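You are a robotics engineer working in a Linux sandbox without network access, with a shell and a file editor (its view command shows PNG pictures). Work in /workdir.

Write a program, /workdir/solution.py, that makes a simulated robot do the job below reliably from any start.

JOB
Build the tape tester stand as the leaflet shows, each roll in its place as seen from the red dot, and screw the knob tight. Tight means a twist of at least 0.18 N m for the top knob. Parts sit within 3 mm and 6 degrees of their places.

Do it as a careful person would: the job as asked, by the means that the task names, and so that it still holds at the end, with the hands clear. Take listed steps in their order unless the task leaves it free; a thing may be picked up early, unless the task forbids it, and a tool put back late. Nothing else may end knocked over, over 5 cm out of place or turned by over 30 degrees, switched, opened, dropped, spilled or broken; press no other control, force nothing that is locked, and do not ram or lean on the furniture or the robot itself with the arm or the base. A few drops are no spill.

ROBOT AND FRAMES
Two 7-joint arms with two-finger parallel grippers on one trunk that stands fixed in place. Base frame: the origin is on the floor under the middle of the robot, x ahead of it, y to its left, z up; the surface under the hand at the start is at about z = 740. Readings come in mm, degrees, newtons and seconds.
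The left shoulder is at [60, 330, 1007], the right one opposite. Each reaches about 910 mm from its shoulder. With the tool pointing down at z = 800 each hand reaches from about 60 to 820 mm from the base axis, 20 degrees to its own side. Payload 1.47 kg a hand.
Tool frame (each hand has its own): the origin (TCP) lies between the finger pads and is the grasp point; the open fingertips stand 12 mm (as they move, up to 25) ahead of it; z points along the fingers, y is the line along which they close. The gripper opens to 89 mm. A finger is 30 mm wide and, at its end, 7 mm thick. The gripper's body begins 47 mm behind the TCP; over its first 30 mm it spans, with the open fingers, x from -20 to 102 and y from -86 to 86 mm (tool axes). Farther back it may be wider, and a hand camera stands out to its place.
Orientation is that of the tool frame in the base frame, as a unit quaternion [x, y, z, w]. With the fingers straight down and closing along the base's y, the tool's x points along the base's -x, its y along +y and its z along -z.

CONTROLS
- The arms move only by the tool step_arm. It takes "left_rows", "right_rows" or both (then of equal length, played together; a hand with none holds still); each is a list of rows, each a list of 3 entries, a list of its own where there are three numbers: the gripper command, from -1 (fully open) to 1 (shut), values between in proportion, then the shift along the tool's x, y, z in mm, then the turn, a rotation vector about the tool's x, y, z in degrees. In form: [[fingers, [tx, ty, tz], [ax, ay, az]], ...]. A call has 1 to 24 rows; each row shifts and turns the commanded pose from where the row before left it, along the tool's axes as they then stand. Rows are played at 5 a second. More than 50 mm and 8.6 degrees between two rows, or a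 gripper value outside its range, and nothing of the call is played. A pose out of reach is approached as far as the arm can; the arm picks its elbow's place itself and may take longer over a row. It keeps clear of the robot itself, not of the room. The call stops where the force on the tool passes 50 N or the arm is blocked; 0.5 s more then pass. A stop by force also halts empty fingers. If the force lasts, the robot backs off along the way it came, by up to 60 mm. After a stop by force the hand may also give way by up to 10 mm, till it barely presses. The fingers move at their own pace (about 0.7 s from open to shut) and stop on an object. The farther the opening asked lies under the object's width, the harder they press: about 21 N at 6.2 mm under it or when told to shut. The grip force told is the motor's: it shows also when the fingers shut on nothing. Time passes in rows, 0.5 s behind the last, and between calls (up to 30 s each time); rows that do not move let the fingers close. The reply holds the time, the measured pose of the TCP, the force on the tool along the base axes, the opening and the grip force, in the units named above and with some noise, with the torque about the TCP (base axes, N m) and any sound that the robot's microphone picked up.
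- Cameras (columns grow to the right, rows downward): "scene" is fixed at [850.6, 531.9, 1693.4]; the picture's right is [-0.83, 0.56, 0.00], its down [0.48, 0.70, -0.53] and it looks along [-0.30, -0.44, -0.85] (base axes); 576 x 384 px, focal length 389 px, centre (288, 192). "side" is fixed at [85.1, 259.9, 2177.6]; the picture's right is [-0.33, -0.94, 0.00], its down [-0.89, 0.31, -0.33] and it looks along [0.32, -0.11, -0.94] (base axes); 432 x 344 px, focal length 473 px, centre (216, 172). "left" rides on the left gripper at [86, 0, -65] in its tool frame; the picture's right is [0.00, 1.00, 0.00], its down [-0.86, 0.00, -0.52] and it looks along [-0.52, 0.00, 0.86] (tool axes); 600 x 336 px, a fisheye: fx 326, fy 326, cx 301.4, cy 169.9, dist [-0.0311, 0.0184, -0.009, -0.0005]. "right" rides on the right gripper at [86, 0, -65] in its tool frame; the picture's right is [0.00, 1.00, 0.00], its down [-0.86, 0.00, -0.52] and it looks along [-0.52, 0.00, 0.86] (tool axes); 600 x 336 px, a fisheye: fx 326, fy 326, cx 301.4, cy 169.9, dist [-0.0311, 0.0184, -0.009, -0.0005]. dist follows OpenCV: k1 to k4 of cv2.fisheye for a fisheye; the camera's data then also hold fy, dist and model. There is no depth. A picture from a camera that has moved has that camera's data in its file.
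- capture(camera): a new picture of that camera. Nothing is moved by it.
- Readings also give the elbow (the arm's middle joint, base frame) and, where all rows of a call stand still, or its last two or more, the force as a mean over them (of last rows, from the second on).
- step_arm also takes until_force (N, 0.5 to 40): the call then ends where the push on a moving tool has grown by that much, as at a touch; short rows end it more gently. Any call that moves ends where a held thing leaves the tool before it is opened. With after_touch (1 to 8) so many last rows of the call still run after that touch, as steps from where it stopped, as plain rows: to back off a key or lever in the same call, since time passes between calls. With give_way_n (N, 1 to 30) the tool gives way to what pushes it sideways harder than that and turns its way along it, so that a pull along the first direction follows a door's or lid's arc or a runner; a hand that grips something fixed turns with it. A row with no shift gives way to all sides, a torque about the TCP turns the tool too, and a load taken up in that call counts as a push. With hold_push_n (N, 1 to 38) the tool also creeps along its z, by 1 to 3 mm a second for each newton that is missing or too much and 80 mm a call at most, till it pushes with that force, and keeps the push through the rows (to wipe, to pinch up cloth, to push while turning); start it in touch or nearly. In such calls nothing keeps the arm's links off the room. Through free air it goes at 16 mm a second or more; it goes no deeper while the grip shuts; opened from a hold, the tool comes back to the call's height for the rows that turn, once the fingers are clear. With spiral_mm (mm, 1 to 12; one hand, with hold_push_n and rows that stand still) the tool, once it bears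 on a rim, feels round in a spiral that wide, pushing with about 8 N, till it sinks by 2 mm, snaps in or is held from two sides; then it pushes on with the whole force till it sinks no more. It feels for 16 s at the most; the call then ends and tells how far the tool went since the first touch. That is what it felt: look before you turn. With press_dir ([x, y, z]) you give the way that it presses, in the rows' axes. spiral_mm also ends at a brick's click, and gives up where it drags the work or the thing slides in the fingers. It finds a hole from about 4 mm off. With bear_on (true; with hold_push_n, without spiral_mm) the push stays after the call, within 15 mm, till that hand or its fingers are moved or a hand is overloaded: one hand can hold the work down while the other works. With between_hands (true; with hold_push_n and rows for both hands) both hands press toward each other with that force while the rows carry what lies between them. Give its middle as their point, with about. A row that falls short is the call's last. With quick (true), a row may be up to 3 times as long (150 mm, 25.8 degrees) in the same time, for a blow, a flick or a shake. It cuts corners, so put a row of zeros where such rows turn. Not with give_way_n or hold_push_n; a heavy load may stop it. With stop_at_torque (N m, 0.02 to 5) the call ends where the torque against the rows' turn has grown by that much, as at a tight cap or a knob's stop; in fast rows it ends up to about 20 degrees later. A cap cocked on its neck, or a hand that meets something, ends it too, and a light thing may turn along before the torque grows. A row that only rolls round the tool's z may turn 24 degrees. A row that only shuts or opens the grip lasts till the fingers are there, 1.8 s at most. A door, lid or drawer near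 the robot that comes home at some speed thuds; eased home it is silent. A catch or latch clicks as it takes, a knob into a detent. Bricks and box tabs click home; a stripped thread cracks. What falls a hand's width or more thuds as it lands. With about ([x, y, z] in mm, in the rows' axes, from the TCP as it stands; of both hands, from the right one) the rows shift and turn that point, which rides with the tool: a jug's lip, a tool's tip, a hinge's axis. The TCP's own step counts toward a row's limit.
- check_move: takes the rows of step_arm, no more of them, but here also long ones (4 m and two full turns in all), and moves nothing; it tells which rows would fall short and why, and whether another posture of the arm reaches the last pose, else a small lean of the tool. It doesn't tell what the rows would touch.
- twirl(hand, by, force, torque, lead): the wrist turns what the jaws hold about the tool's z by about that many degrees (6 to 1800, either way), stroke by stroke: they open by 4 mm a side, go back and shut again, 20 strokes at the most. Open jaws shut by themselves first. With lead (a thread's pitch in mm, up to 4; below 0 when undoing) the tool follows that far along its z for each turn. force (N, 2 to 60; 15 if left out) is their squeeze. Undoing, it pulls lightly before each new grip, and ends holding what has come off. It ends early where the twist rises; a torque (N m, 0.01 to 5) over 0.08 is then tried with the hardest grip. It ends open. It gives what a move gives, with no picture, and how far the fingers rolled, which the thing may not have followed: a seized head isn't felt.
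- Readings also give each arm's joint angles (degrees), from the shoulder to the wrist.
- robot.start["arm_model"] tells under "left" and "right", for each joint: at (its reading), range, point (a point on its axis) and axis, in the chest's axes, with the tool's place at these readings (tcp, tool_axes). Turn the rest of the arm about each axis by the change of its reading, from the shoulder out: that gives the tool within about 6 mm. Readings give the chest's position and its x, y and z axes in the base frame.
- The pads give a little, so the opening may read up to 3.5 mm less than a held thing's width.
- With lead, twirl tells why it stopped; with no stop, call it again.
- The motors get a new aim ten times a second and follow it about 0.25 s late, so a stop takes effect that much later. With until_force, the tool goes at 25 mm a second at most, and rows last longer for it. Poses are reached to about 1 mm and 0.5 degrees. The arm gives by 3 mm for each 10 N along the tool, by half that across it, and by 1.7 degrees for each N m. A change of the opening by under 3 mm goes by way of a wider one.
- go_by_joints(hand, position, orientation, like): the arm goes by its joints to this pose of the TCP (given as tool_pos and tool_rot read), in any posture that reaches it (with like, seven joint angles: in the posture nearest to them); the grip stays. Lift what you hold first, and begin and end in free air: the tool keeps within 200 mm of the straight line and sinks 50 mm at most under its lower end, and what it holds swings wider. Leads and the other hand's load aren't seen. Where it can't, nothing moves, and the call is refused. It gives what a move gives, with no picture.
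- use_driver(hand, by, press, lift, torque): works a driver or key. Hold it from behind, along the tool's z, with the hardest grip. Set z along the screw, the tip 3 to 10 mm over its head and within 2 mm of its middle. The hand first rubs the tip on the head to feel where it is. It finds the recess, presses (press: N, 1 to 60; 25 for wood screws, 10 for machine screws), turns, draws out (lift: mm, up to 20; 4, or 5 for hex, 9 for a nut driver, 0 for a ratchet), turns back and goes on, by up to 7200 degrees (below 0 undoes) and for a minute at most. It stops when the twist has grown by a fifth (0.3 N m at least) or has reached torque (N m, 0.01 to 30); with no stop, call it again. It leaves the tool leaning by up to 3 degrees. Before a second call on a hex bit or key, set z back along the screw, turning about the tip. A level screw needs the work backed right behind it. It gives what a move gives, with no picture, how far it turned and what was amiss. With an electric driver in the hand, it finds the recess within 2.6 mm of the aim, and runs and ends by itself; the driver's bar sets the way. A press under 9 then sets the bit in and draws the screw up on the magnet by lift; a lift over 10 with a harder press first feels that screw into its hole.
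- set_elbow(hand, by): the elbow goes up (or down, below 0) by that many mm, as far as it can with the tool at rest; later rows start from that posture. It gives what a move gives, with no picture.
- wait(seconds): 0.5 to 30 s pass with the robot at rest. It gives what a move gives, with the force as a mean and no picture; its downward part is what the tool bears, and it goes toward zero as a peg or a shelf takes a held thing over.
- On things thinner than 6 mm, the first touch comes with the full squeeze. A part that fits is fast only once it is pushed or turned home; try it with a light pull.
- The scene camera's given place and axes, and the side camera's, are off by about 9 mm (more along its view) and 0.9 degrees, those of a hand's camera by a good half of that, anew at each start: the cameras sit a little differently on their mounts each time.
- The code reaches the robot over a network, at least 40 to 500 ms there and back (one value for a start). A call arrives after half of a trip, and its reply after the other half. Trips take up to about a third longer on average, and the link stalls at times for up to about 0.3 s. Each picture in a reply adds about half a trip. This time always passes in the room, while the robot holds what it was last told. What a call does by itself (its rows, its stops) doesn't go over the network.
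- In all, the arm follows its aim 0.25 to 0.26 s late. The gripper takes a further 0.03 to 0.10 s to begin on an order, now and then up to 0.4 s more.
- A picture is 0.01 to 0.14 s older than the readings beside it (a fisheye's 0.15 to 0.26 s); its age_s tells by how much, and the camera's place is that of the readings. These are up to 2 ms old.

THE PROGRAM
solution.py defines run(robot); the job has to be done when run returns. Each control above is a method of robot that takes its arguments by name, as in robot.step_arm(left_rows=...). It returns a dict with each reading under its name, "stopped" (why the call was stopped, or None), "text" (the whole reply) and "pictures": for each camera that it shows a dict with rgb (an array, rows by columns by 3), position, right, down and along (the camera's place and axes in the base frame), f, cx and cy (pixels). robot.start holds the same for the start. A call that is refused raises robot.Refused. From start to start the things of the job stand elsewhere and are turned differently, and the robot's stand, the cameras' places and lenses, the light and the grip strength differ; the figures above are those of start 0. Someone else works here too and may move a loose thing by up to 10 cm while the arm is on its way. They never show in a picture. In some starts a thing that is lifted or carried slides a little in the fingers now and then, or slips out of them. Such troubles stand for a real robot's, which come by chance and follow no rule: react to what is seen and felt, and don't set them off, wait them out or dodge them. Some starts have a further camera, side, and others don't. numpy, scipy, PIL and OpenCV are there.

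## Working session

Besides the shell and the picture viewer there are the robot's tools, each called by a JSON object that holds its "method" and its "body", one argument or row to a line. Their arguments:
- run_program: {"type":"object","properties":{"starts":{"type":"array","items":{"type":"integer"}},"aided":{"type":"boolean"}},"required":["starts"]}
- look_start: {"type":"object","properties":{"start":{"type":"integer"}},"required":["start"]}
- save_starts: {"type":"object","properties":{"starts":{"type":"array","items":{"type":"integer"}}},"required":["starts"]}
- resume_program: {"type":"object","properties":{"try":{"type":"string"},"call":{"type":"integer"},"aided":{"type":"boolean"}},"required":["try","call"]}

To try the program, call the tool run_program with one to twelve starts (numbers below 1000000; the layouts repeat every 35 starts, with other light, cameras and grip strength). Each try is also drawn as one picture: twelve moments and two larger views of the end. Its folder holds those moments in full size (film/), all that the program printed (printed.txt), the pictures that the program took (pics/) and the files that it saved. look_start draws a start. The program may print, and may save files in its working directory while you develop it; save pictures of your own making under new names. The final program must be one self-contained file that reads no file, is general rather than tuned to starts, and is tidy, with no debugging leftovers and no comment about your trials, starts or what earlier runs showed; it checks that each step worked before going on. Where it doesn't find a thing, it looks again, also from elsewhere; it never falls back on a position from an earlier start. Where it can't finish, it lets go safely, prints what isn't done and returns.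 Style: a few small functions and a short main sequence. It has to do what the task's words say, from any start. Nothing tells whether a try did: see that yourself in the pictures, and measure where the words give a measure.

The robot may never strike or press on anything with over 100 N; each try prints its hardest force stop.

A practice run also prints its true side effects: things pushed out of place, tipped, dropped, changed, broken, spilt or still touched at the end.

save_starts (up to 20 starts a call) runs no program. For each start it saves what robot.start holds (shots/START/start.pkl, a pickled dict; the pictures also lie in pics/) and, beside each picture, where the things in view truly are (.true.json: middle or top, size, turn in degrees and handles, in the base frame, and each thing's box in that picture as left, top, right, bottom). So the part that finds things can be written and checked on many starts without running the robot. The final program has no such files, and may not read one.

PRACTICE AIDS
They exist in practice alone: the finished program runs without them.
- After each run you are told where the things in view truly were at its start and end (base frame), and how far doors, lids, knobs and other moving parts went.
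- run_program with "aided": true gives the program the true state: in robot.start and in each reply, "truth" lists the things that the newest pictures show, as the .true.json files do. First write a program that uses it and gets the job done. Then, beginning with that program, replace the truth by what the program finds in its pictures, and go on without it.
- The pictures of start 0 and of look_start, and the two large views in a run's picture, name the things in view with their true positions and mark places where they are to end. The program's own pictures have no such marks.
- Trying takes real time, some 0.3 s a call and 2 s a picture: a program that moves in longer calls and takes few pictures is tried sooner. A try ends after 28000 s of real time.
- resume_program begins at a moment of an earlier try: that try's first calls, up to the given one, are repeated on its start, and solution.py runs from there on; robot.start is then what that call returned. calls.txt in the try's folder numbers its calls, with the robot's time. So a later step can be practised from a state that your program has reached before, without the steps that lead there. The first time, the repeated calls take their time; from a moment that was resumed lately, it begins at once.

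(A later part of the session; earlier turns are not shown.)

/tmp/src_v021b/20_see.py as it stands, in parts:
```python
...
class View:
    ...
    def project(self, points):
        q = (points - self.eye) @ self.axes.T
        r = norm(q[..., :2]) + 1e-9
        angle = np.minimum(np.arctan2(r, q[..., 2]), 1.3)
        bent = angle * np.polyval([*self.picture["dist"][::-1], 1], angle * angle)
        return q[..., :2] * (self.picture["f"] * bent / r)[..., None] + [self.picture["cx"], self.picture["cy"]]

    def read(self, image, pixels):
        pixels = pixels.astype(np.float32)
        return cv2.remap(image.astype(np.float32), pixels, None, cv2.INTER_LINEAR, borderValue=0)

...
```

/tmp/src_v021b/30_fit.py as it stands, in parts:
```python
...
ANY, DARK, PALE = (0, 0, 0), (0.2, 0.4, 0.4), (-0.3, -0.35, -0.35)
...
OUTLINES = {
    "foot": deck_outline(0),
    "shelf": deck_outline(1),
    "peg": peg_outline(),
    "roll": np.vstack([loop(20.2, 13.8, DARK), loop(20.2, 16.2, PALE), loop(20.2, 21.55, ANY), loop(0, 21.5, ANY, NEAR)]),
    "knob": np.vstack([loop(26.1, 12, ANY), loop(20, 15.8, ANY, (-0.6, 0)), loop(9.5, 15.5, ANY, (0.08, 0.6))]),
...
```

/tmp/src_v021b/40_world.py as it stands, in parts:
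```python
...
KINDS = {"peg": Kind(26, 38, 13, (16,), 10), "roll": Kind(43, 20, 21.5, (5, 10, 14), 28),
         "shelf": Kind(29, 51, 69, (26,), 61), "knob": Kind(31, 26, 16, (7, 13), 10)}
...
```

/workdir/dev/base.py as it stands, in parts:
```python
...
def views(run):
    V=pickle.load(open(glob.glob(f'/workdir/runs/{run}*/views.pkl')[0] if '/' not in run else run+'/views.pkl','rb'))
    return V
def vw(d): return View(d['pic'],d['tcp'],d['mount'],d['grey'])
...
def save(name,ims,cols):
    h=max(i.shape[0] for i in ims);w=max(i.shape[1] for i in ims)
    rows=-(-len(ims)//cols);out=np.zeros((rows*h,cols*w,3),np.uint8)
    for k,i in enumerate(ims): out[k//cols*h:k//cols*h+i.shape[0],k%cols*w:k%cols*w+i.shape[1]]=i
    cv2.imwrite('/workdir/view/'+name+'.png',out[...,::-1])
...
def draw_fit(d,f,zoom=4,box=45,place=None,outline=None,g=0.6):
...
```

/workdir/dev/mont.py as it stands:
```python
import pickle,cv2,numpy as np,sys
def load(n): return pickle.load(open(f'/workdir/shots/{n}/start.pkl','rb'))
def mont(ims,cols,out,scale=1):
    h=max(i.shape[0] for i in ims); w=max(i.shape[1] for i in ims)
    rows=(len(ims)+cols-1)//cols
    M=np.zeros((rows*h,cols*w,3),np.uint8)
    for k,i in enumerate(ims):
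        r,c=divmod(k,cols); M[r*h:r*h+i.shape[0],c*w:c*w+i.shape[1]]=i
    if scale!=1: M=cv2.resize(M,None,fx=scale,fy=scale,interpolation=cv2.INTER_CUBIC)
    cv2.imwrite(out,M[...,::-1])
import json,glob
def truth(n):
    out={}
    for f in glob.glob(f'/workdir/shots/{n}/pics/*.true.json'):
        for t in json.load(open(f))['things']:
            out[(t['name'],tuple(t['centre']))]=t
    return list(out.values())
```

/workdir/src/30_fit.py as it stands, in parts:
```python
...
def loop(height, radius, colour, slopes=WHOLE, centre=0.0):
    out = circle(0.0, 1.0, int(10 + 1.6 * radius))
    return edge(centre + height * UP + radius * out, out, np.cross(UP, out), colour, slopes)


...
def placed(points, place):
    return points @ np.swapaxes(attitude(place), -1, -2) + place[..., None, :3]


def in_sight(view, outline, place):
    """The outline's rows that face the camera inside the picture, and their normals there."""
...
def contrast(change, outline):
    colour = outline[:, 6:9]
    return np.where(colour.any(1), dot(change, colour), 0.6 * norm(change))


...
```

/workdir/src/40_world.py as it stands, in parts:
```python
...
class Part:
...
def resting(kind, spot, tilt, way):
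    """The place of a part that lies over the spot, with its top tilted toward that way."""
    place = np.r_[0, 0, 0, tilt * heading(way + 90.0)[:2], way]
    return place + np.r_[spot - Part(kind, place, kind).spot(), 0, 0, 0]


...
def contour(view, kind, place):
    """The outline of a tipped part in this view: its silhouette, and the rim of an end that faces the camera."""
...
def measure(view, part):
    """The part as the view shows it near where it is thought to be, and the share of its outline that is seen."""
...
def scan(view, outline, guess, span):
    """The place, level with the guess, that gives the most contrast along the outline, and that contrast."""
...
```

View /workdir/view/a.png

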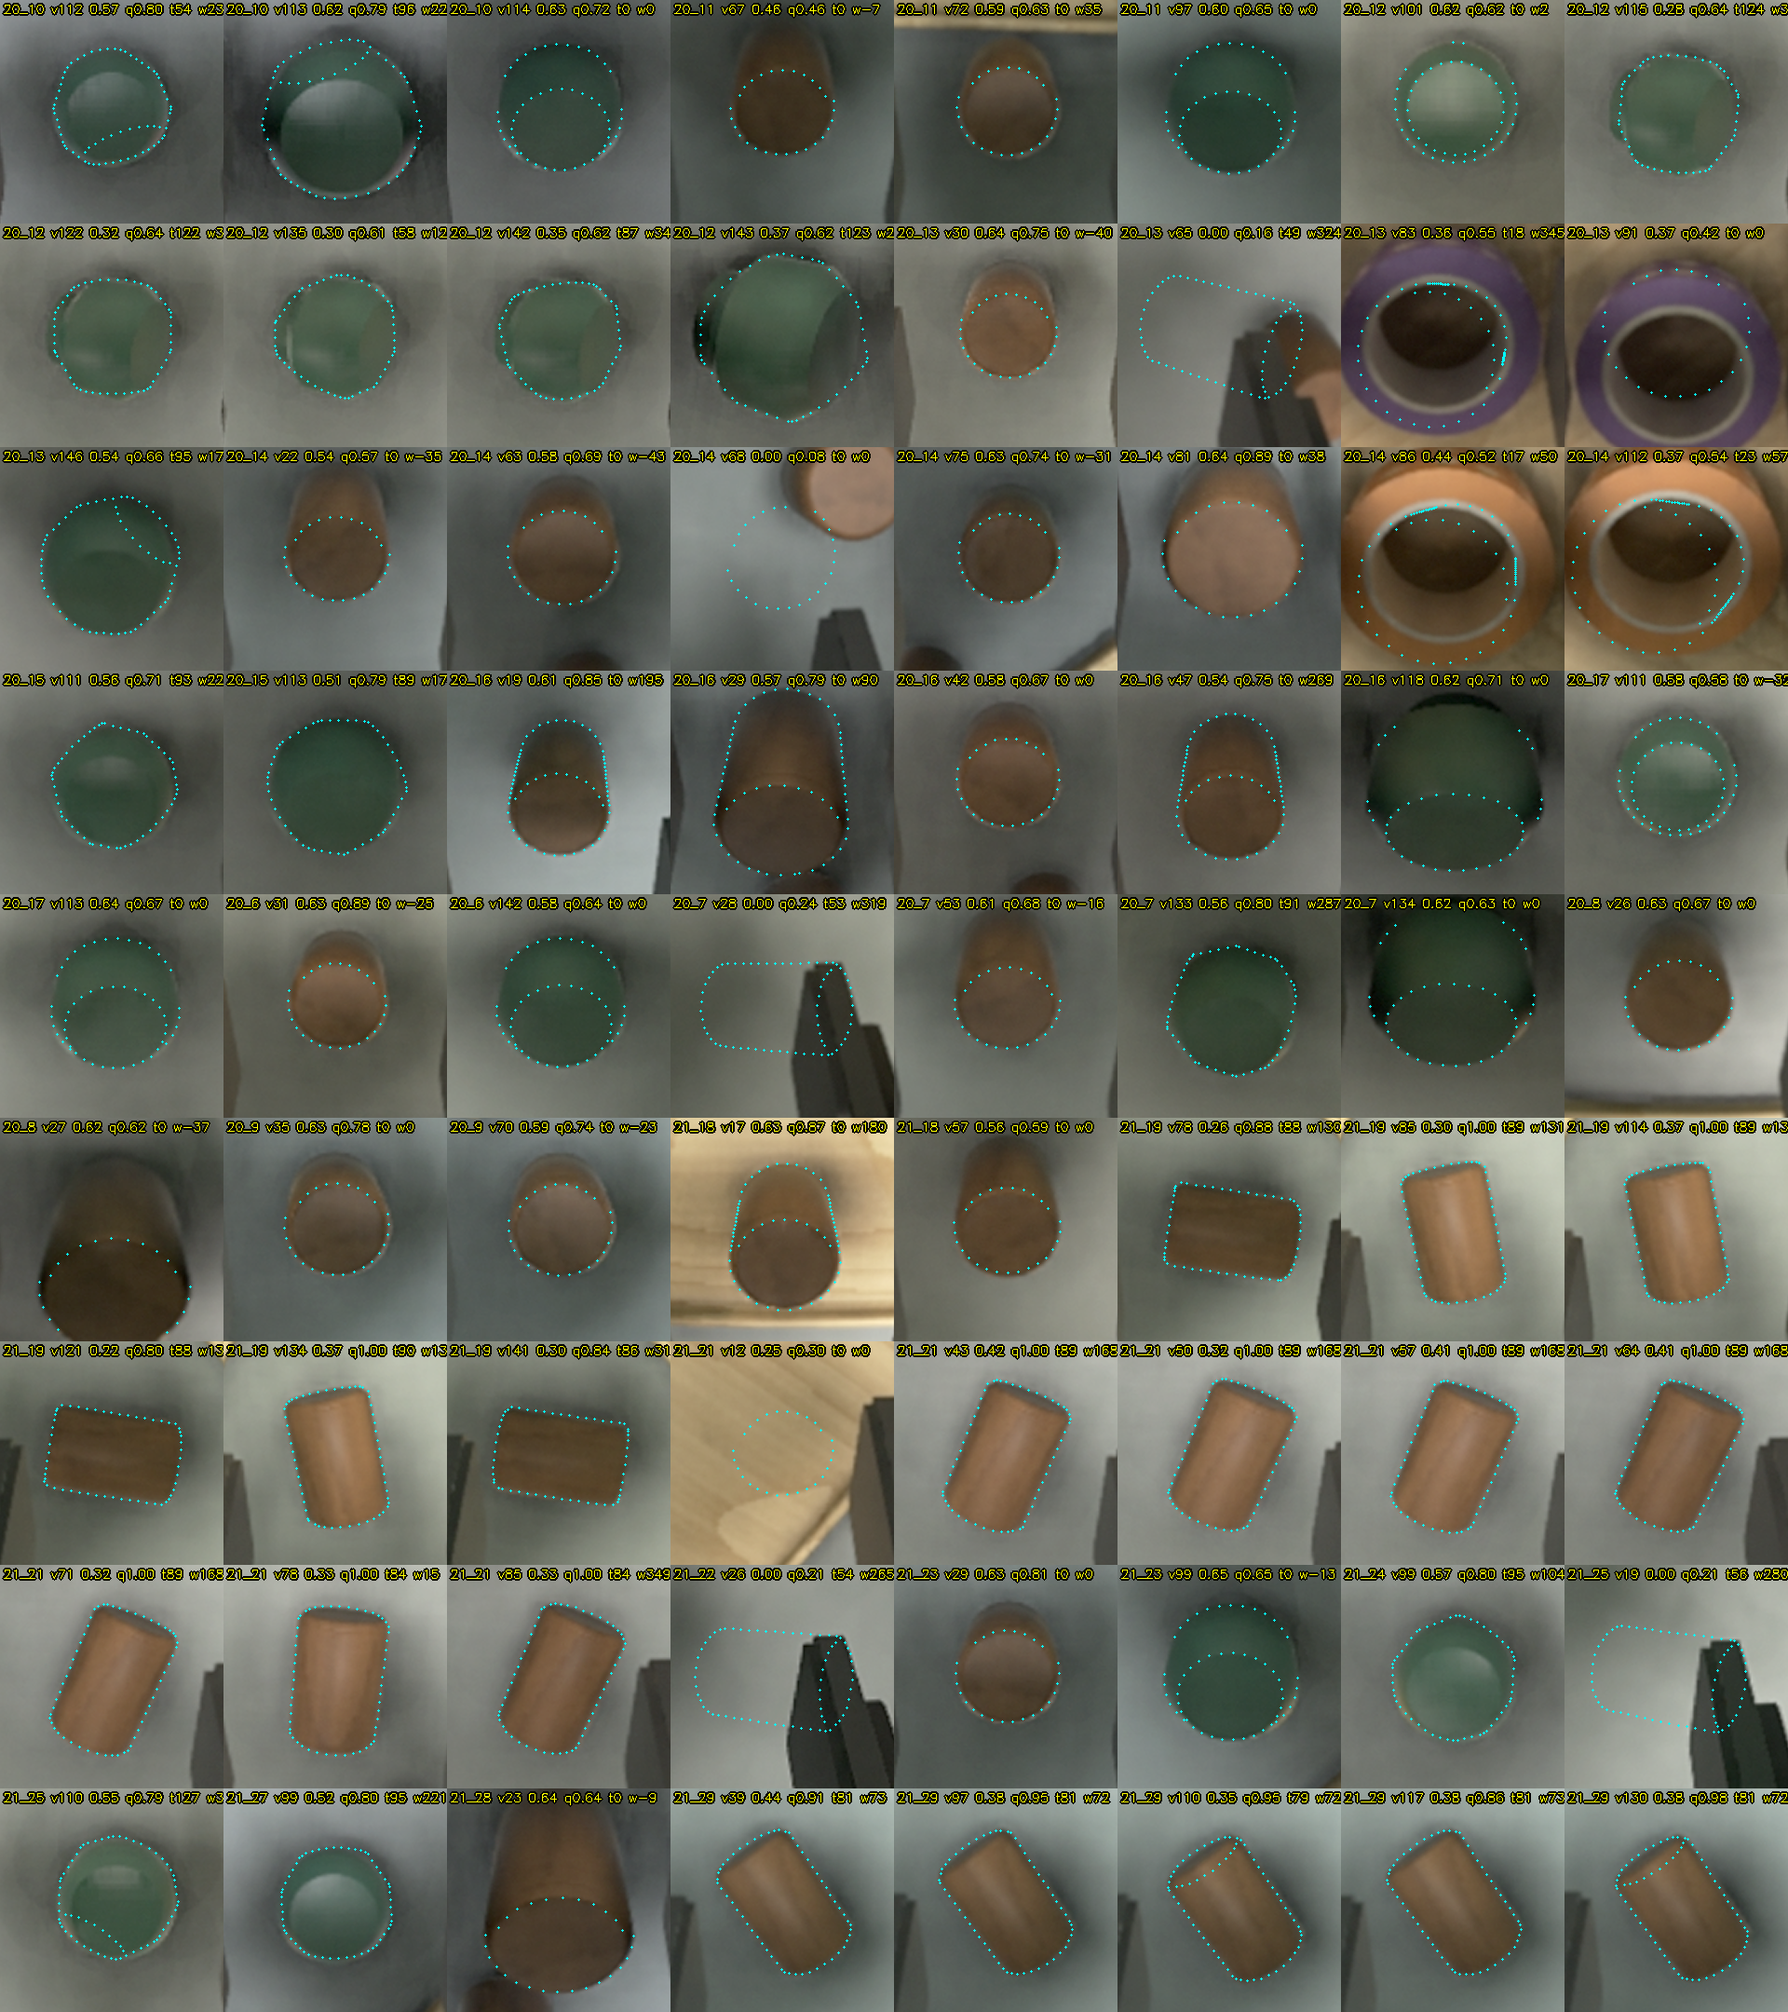

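```bash
cd /workdir; cat > /tmp/d.py <<'E'
exec(open('/workdir/dev/base.py').read())
V=views('020_start12'); ims=[]
for i in (115,143,135):
    d=V[i]; v=vw(d); f=[f for f in d['fits'] if f['who']=='sight'][0]
    spot=np.r_[f['guess'][:2],740]
    res=[]
    for tilt in (45,52,59,66,73):
      for way in range(0,360,10):
        pl=resting('knob',spot,tilt,way); pl,s=scan(v,contour(v,'knob',pl),pl,9); res.append((s,tilt,way,pl))
    res.sort(key=lambda r:-r[0]); print([(round(r[0],3),r[1],r[2]) for r in res[:8]], d['pose'])
    way=d['pose'][3]+(90 if 1 else 0)
    for w in (d['pose'][3]-100,):
        pl=resting('knob',spot,59,w); pl,s=scan(v,contour(v,'knob',pl),pl,9); p,q=measure(v,Part('knob',pl,''))
        p,q=measure(v,p); print(q,p.place,p.tilt())
        ims.append(draw_fit(d,dict(place=p.place),6,52,outline=np.vstack([loop(h,r,ANY) for r,h in KINDS['knob'].profile]),g=0.6))
        ims.append(draw_fit(d,dict(place=p.place),6,52,outline=contour(v,'knob',p.place),g=0.6))
save('a',ims[0::2]+ims[1::2],3)
E
python /tmp/d.py
```

```text
[(np.float64(0.205), 59, 120), (np.float64(0.203), 66, 240), (np.float64(0.201), 59, 130), (np.float64(0.197), 73, 250), (np.float64(0.196), 73, 240), (np.float64(0.194), 66, 120), (np.float64(0.193), 66, 130), (np.float64(0.192), 59, 150)] [750.6   59.6  820.3  -19.66  24.88]
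0.6716417910447762 [ 758.57   68.81  749.63   56.5   -27.25 -115.53] 62.72348631985846
[(np.float64(0.227), 52, 110), (np.float64(0.223), 59, 110), (np.float64(0.215), 59, 120), (np.float64(0.211), 52, 120), (np.float64(0.206), 59, 90), (np.float64(0.204), 59, 100), (np.float64(0.201), 52, 170), (np.float64(0.198), 52, 180)] [750.1   58.8  775.7  -20.03  25.02]
0.6617647058823529 [ 757.68   68.09  749.23   55.59  -25.78 -114.7 ] 61.27643882244459
[(np.float64(0.219), 66, 240), (np.float64(0.214), 73, 240), (np.float64(0.21), 73, 250), (np.float64(0.21), 59, 130), (np.float64(0.206), 59, 120), (np.float64(0.202), 73, 260), (np.float64(0.201), 59, 150), (np.float64(0.2), 59, 140)] [750.2   58.8  820.7  -20.08  24.98]
0.582089552238806 [ 757.95   69.16  749.96   58.69  -25.72 -113.47] 64.07910495901949
```

View /workdir/view/a.png

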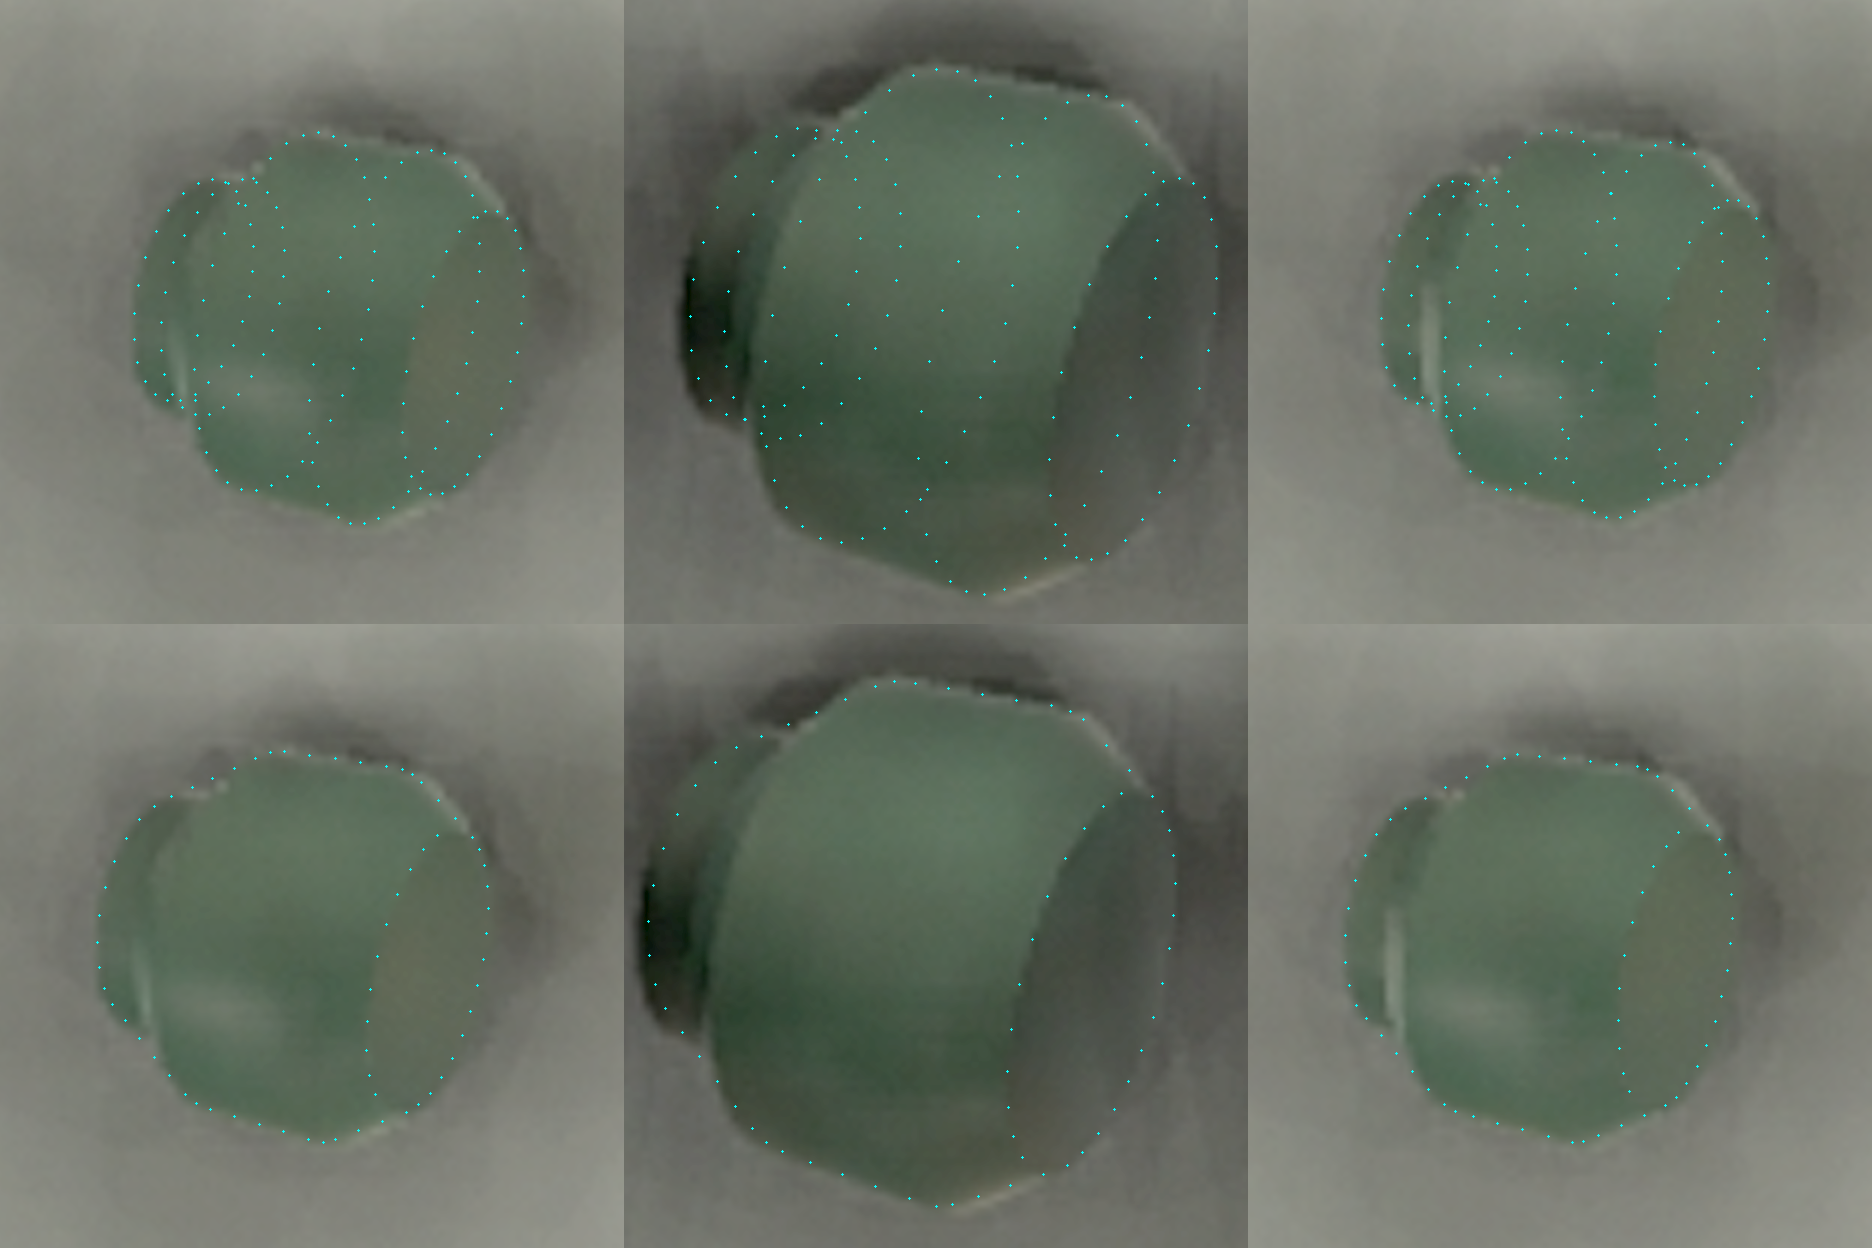

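```bash
cd /workdir; nproc; cat > /tmp/d.py <<'E'
exec(open('/workdir/dev/base.py').read())
from multiprocessing import Pool
items=[]
for run in sorted(glob.glob('/workdir/runs/02[01]_*')):
    for i,d in enumerate(views(run)):
        for f in d['fits']:
            if f['who']=='sight' and len(f['outline'])==len(OUTLINES['knob']): items.append((run[15:],i,d,f))
def one(a):
    run,i,d,f=a; v=vw(d); spot=np.r_[f['place'][:2],f['guess'][2]]; out={}
    for name,col in (('any',ANY),('g1',(0.7,-0.9,0.2)),('g2',(1.2,-1.3,0.4))):
        res=[]
        for tilt,way in [(0,0),(180,0)]+list(product((61,90,123),range(0,360,12))):
            pl=resting('knob',spot,tilt,way); o=contour(v,'knob',pl); o[:56,6:9]=col
            pl,s=scan(v,o,pl,9)
            o,n=in_sight(v,o,pl)
            for step,w in ((1.0,2.0),(0.3,1.3)):
                st=np.arange(-3,4)*step; sh=np.stack(np.meshgrid(st,st,[0.0]),-1).reshape(-1,1,3)
                px=v.project(placed(o[:,:3],pl)+sh)
                a,b=(np.log(v.read(v.rgb,px+s*w*n)+0.12) for s in (1,-1))
                c=contrast(a-b,o); sc=np.clip(c,-0.05,0.12).mean(1); pl=pl+np.r_[sh[sc.argmax(),0],0,0,0]
            res.append((sc.max(),tilt,way))
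        up_=res[0][0]; res.sort(reverse=True)
        out[name]=f"{name}: up {up_/res[0][0]:.2f} "+" ".join(f"{t}/{w}:{s/res[0][0]:.2f}" for s,t,w in res[:3])
    return run,i,round(f['share'],2),round(d['pose'][4]),out
with Pool(8) as p:
    for r in p.map(one,items): print(r[0].replace('start',''),*r[1:4],' | '.join(r[4].values()))
E
python /tmp/d.py 2>&1 | cut -c1-175 | awk 'NR%2==1 || /20_12/'
```

```text
2
20_10 112 0.57 25 any: up 0.97 61/192:1.00 61/252:1.00 90/180:1.00 | g1: up 1.00 0/0:1.00 180/0:0.93 90/264:0.90 | g2: up 0.96 180/0:1.00 90/264:1.00 61/264:0.98
20_10 114 0.63 0 any: up 0.94 61/312:1.00 90/288:0.99 90/180:0.99 | g1: up 1.00 0/0:1.00 90/300:0.97 90/156:0.93 | g2: up 0.95 90/168:1.00 90/300:1.00 61/312:0.99
20_11 97 0.6 0 any: up 0.92 90/276:1.00 90/264:0.97 61/276:0.95 | g1: up 1.00 0/0:1.00 180/0:0.95 90/132:0.95 | g2: up 1.00 61/276:1.00 90/288:1.00 90/132:1.00
20_12 101 0.62 35 any: up 1.00 0/0:1.00 61/144:0.95 90/348:0.91 | g1: up 1.00 0/0:1.00 180/0:0.86 90/156:0.83 | g2: up 1.00 0/0:1.00 90/144:0.94 180/0:0.93
20_12 102 0.69 35 any: up 1.00 0/0:1.00 90/168:0.95 90/180:0.91 | g1: up 1.00 0/0:1.00 180/0:0.77 61/180:0.75 | g2: up 0.87 180/0:1.00 0/0:0.87 90/324:0.83
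20_12 115 0.28 25 any: up 0.70 123/24:1.00 61/252:0.98 61/204:0.98 | g1: up 0.69 61/240:1.00 61/252:0.99 90/348:0.97 | g2: up 0.75 90/348:1.00 61/96:1.00 123/336:1.00
20_12 122 0.32 25 any: up 0.83 90/324:1.00 123/24:0.99 90/72:0.99 | g1: up 0.71 61/240:1.00 61/252:0.98 90/348:0.95 | g2: up 0.73 61/240:1.00 90/132:0.98 123/348:0.98
20_12 135 0.3 25 any: up 0.78 90/348:1.00 123/24:0.99 61/120:0.99 | g1: up 0.71 61/252:1.00 61/240:0.99 123/228:0.96 | g2: up 0.74 123/336:1.00 61/240:0.98 123/348:0.98
20_12 142 0.35 25 any: up 0.76 123/24:1.00 90/72:0.98 61/252:0.97 | g1: up 0.72 61/252:1.00 61/240:0.99 61/120:0.97 | g2: up 0.78 61/120:1.00 61/132:1.00 90/348:0.99
20_12 143 0.37 25 any: up 0.75 90/228:1.00 90/216:0.95 61/228:0.94 | g1: up 0.70 61/240:1.00 61/96:0.92 123/72:0.90 | g2: up 0.83 123/24:1.00 90/336:0.97 90/0:0.97
20_13 147 0.79 0 any: up 0.96 61/192:1.00 61/228:0.96 0/0:0.96 | g1: up 1.00 0/0:1.00 180/0:0.88 90/288:0.81 | g2: up 0.97 90/144:1.00 90/288:0.99 0/0:0.97
20_15 112 0.78 25 any: up 1.00 0/0:1.00 90/240:0.98 90/228:0.98 | g1: up 1.00 0/0:1.00 180/0:0.87 123/168:0.83 | g2: up 0.90 180/0:1.00 0/0:0.90 90/120:0.89
20_15 114 0.76 0 any: up 1.00 0/0:1.00 61/216:0.98 61/204:0.96 | g1: up 1.00 0/0:1.00 90/300:0.80 180/0:0.79 | g2: up 1.00 0/0:1.00 61/228:0.90 90/108:0.88
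20_16 118 0.62 0 any: up 0.94 123/60:1.00 90/312:0.98 61/228:0.98 | g1: up 1.00 0/0:1.00 180/0:0.88 90/84:0.84 | g2: up 1.00 0/0:1.00 90/168:0.97 90/0:0.97
20_17 112 0.73 25 any: up 1.00 0/0:1.00 90/168:0.96 90/156:0.96 | g1: up 1.00 0/0:1.00 180/0:0.99 90/84:0.91 | g2: up 0.89 180/0:1.00 90/84:0.95 90/192:0.90
20_17 114 0.77 0 any: up 1.00 0/0:1.00 61/144:0.97 90/72:0.95 | g1: up 1.00 0/0:1.00 123/144:0.86 180/0:0.85 | g2: up 1.00 0/0:1.00 90/72:0.95 90/216:0.94
20_6 143 0.7 0 any: up 1.00 0/0:1.00 90/108:0.99 61/180:0.99 | g1: up 1.00 0/0:1.00 90/24:0.78 123/204:0.77 | g2: up 0.99 90/72:1.00 0/0:0.99 90/312:0.95
20_7 134 0.62 0 any: up 0.95 61/204:1.00 61/240:1.00 90/300:0.98 | g1: up 1.00 0/0:1.00 180/0:0.90 90/300:0.88 | g2: up 1.00 0/0:1.00 90/96:0.96 123/120:0.94
20_8 109 0.83 0 any: up 1.00 0/0:1.00 61/144:0.94 61/120:0.93 | g1: up 1.00 0/0:1.00 123/132:0.91 180/0:0.87 | g2: up 1.00 0/0:1.00 123/132:0.90 90/48:0.89
20_9 106 0.67 0 any: up 0.99 61/168:1.00 61/156:0.99 0/0:0.99 | g1: up 1.00 0/0:1.00 123/168:0.86 123/156:0.83 | g2: up 1.00 0/0:1.00 90/240:0.95 123/168:0.90
21_23 100 0.67 0 any: up 1.00 0/0:1.00 90/288:0.99 61/216:0.98 | g1: up 1.00 0/0:1.00 123/216:0.93 61/36:0.90 | g2: up 0.98 90/156:1.00 61/36:1.00 90/300:1.00
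21_24 100 0.77 25 any: up 1.00 0/0:1.00 90/144:0.98 90/84:0.96 | g1: up 1.00 0/0:1.00 180/0:0.86 61/72:0.83 | g2: up 0.99 180/0:1.00 0/0:0.99 90/204:0.95
21_24 102 0.88 0 any: up 1.00 0/0:1.00 61/132:0.99 61/144:0.97 | g1: up 1.00 0/0:1.00 123/144:0.79 90/312:0.77 | g2: up 1.00 0/0:1.00 61/144:0.91 90/60:0.91
21_25 111 0.74 25 any: up 1.00 0/0:1.00 123/156:0.97 90/144:0.96 | g1: up 0.97 180/0:1.00 61/0:0.97 0/0:0.97 | g2: up 0.66 180/0:1.00 61/348:0.91 90/108:0.88
21_25 113 0.76 0 any: up 1.00 0/0:1.00 61/144:0.97 61/132:0.95 | g1: up 1.00 0/0:1.00 90/60:0.81 123/144:0.80 | g2: up 1.00 0/0:1.00 90/60:0.89 61/120:0.88
21_26 106 0.81 35 any: up 1.00 90/264:1.00 0/0:1.00 61/180:0.98 | g1: up 1.00 0/0:1.00 180/0:0.89 61/192:0.84 | g2: up 1.00 0/0:1.00 180/0:0.88 90/264:0.83
21_26 108 0.77 0 any: up 1.00 0/0:1.00 90/156:0.99 61/324:0.99 | g1: up 1.00 0/0:1.00 123/228:0.86 180/0:0.84 | g2: up 1.00 0/0:1.00 90/300:0.93 123/336:0.92
21_27 100 0.66 25 any: up 1.00 0/0:1.00 123/336:0.99 90/180:0.99 | g1: up 0.96 180/0:1.00 0/0:0.96 90/276:0.90 | g2: up 0.87 180/0:1.00 90/276:0.97 90/156:0.92
21_27 102 0.74 0 any: up 1.00 0/0:1.00 61/216:0.97 90/132:0.95 | g1: up 1.00 0/0:1.00 180/0:0.84 123/204:0.81 | g2: up 1.00 0/0:1.00 90/132:0.88 123/204:0.88
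```

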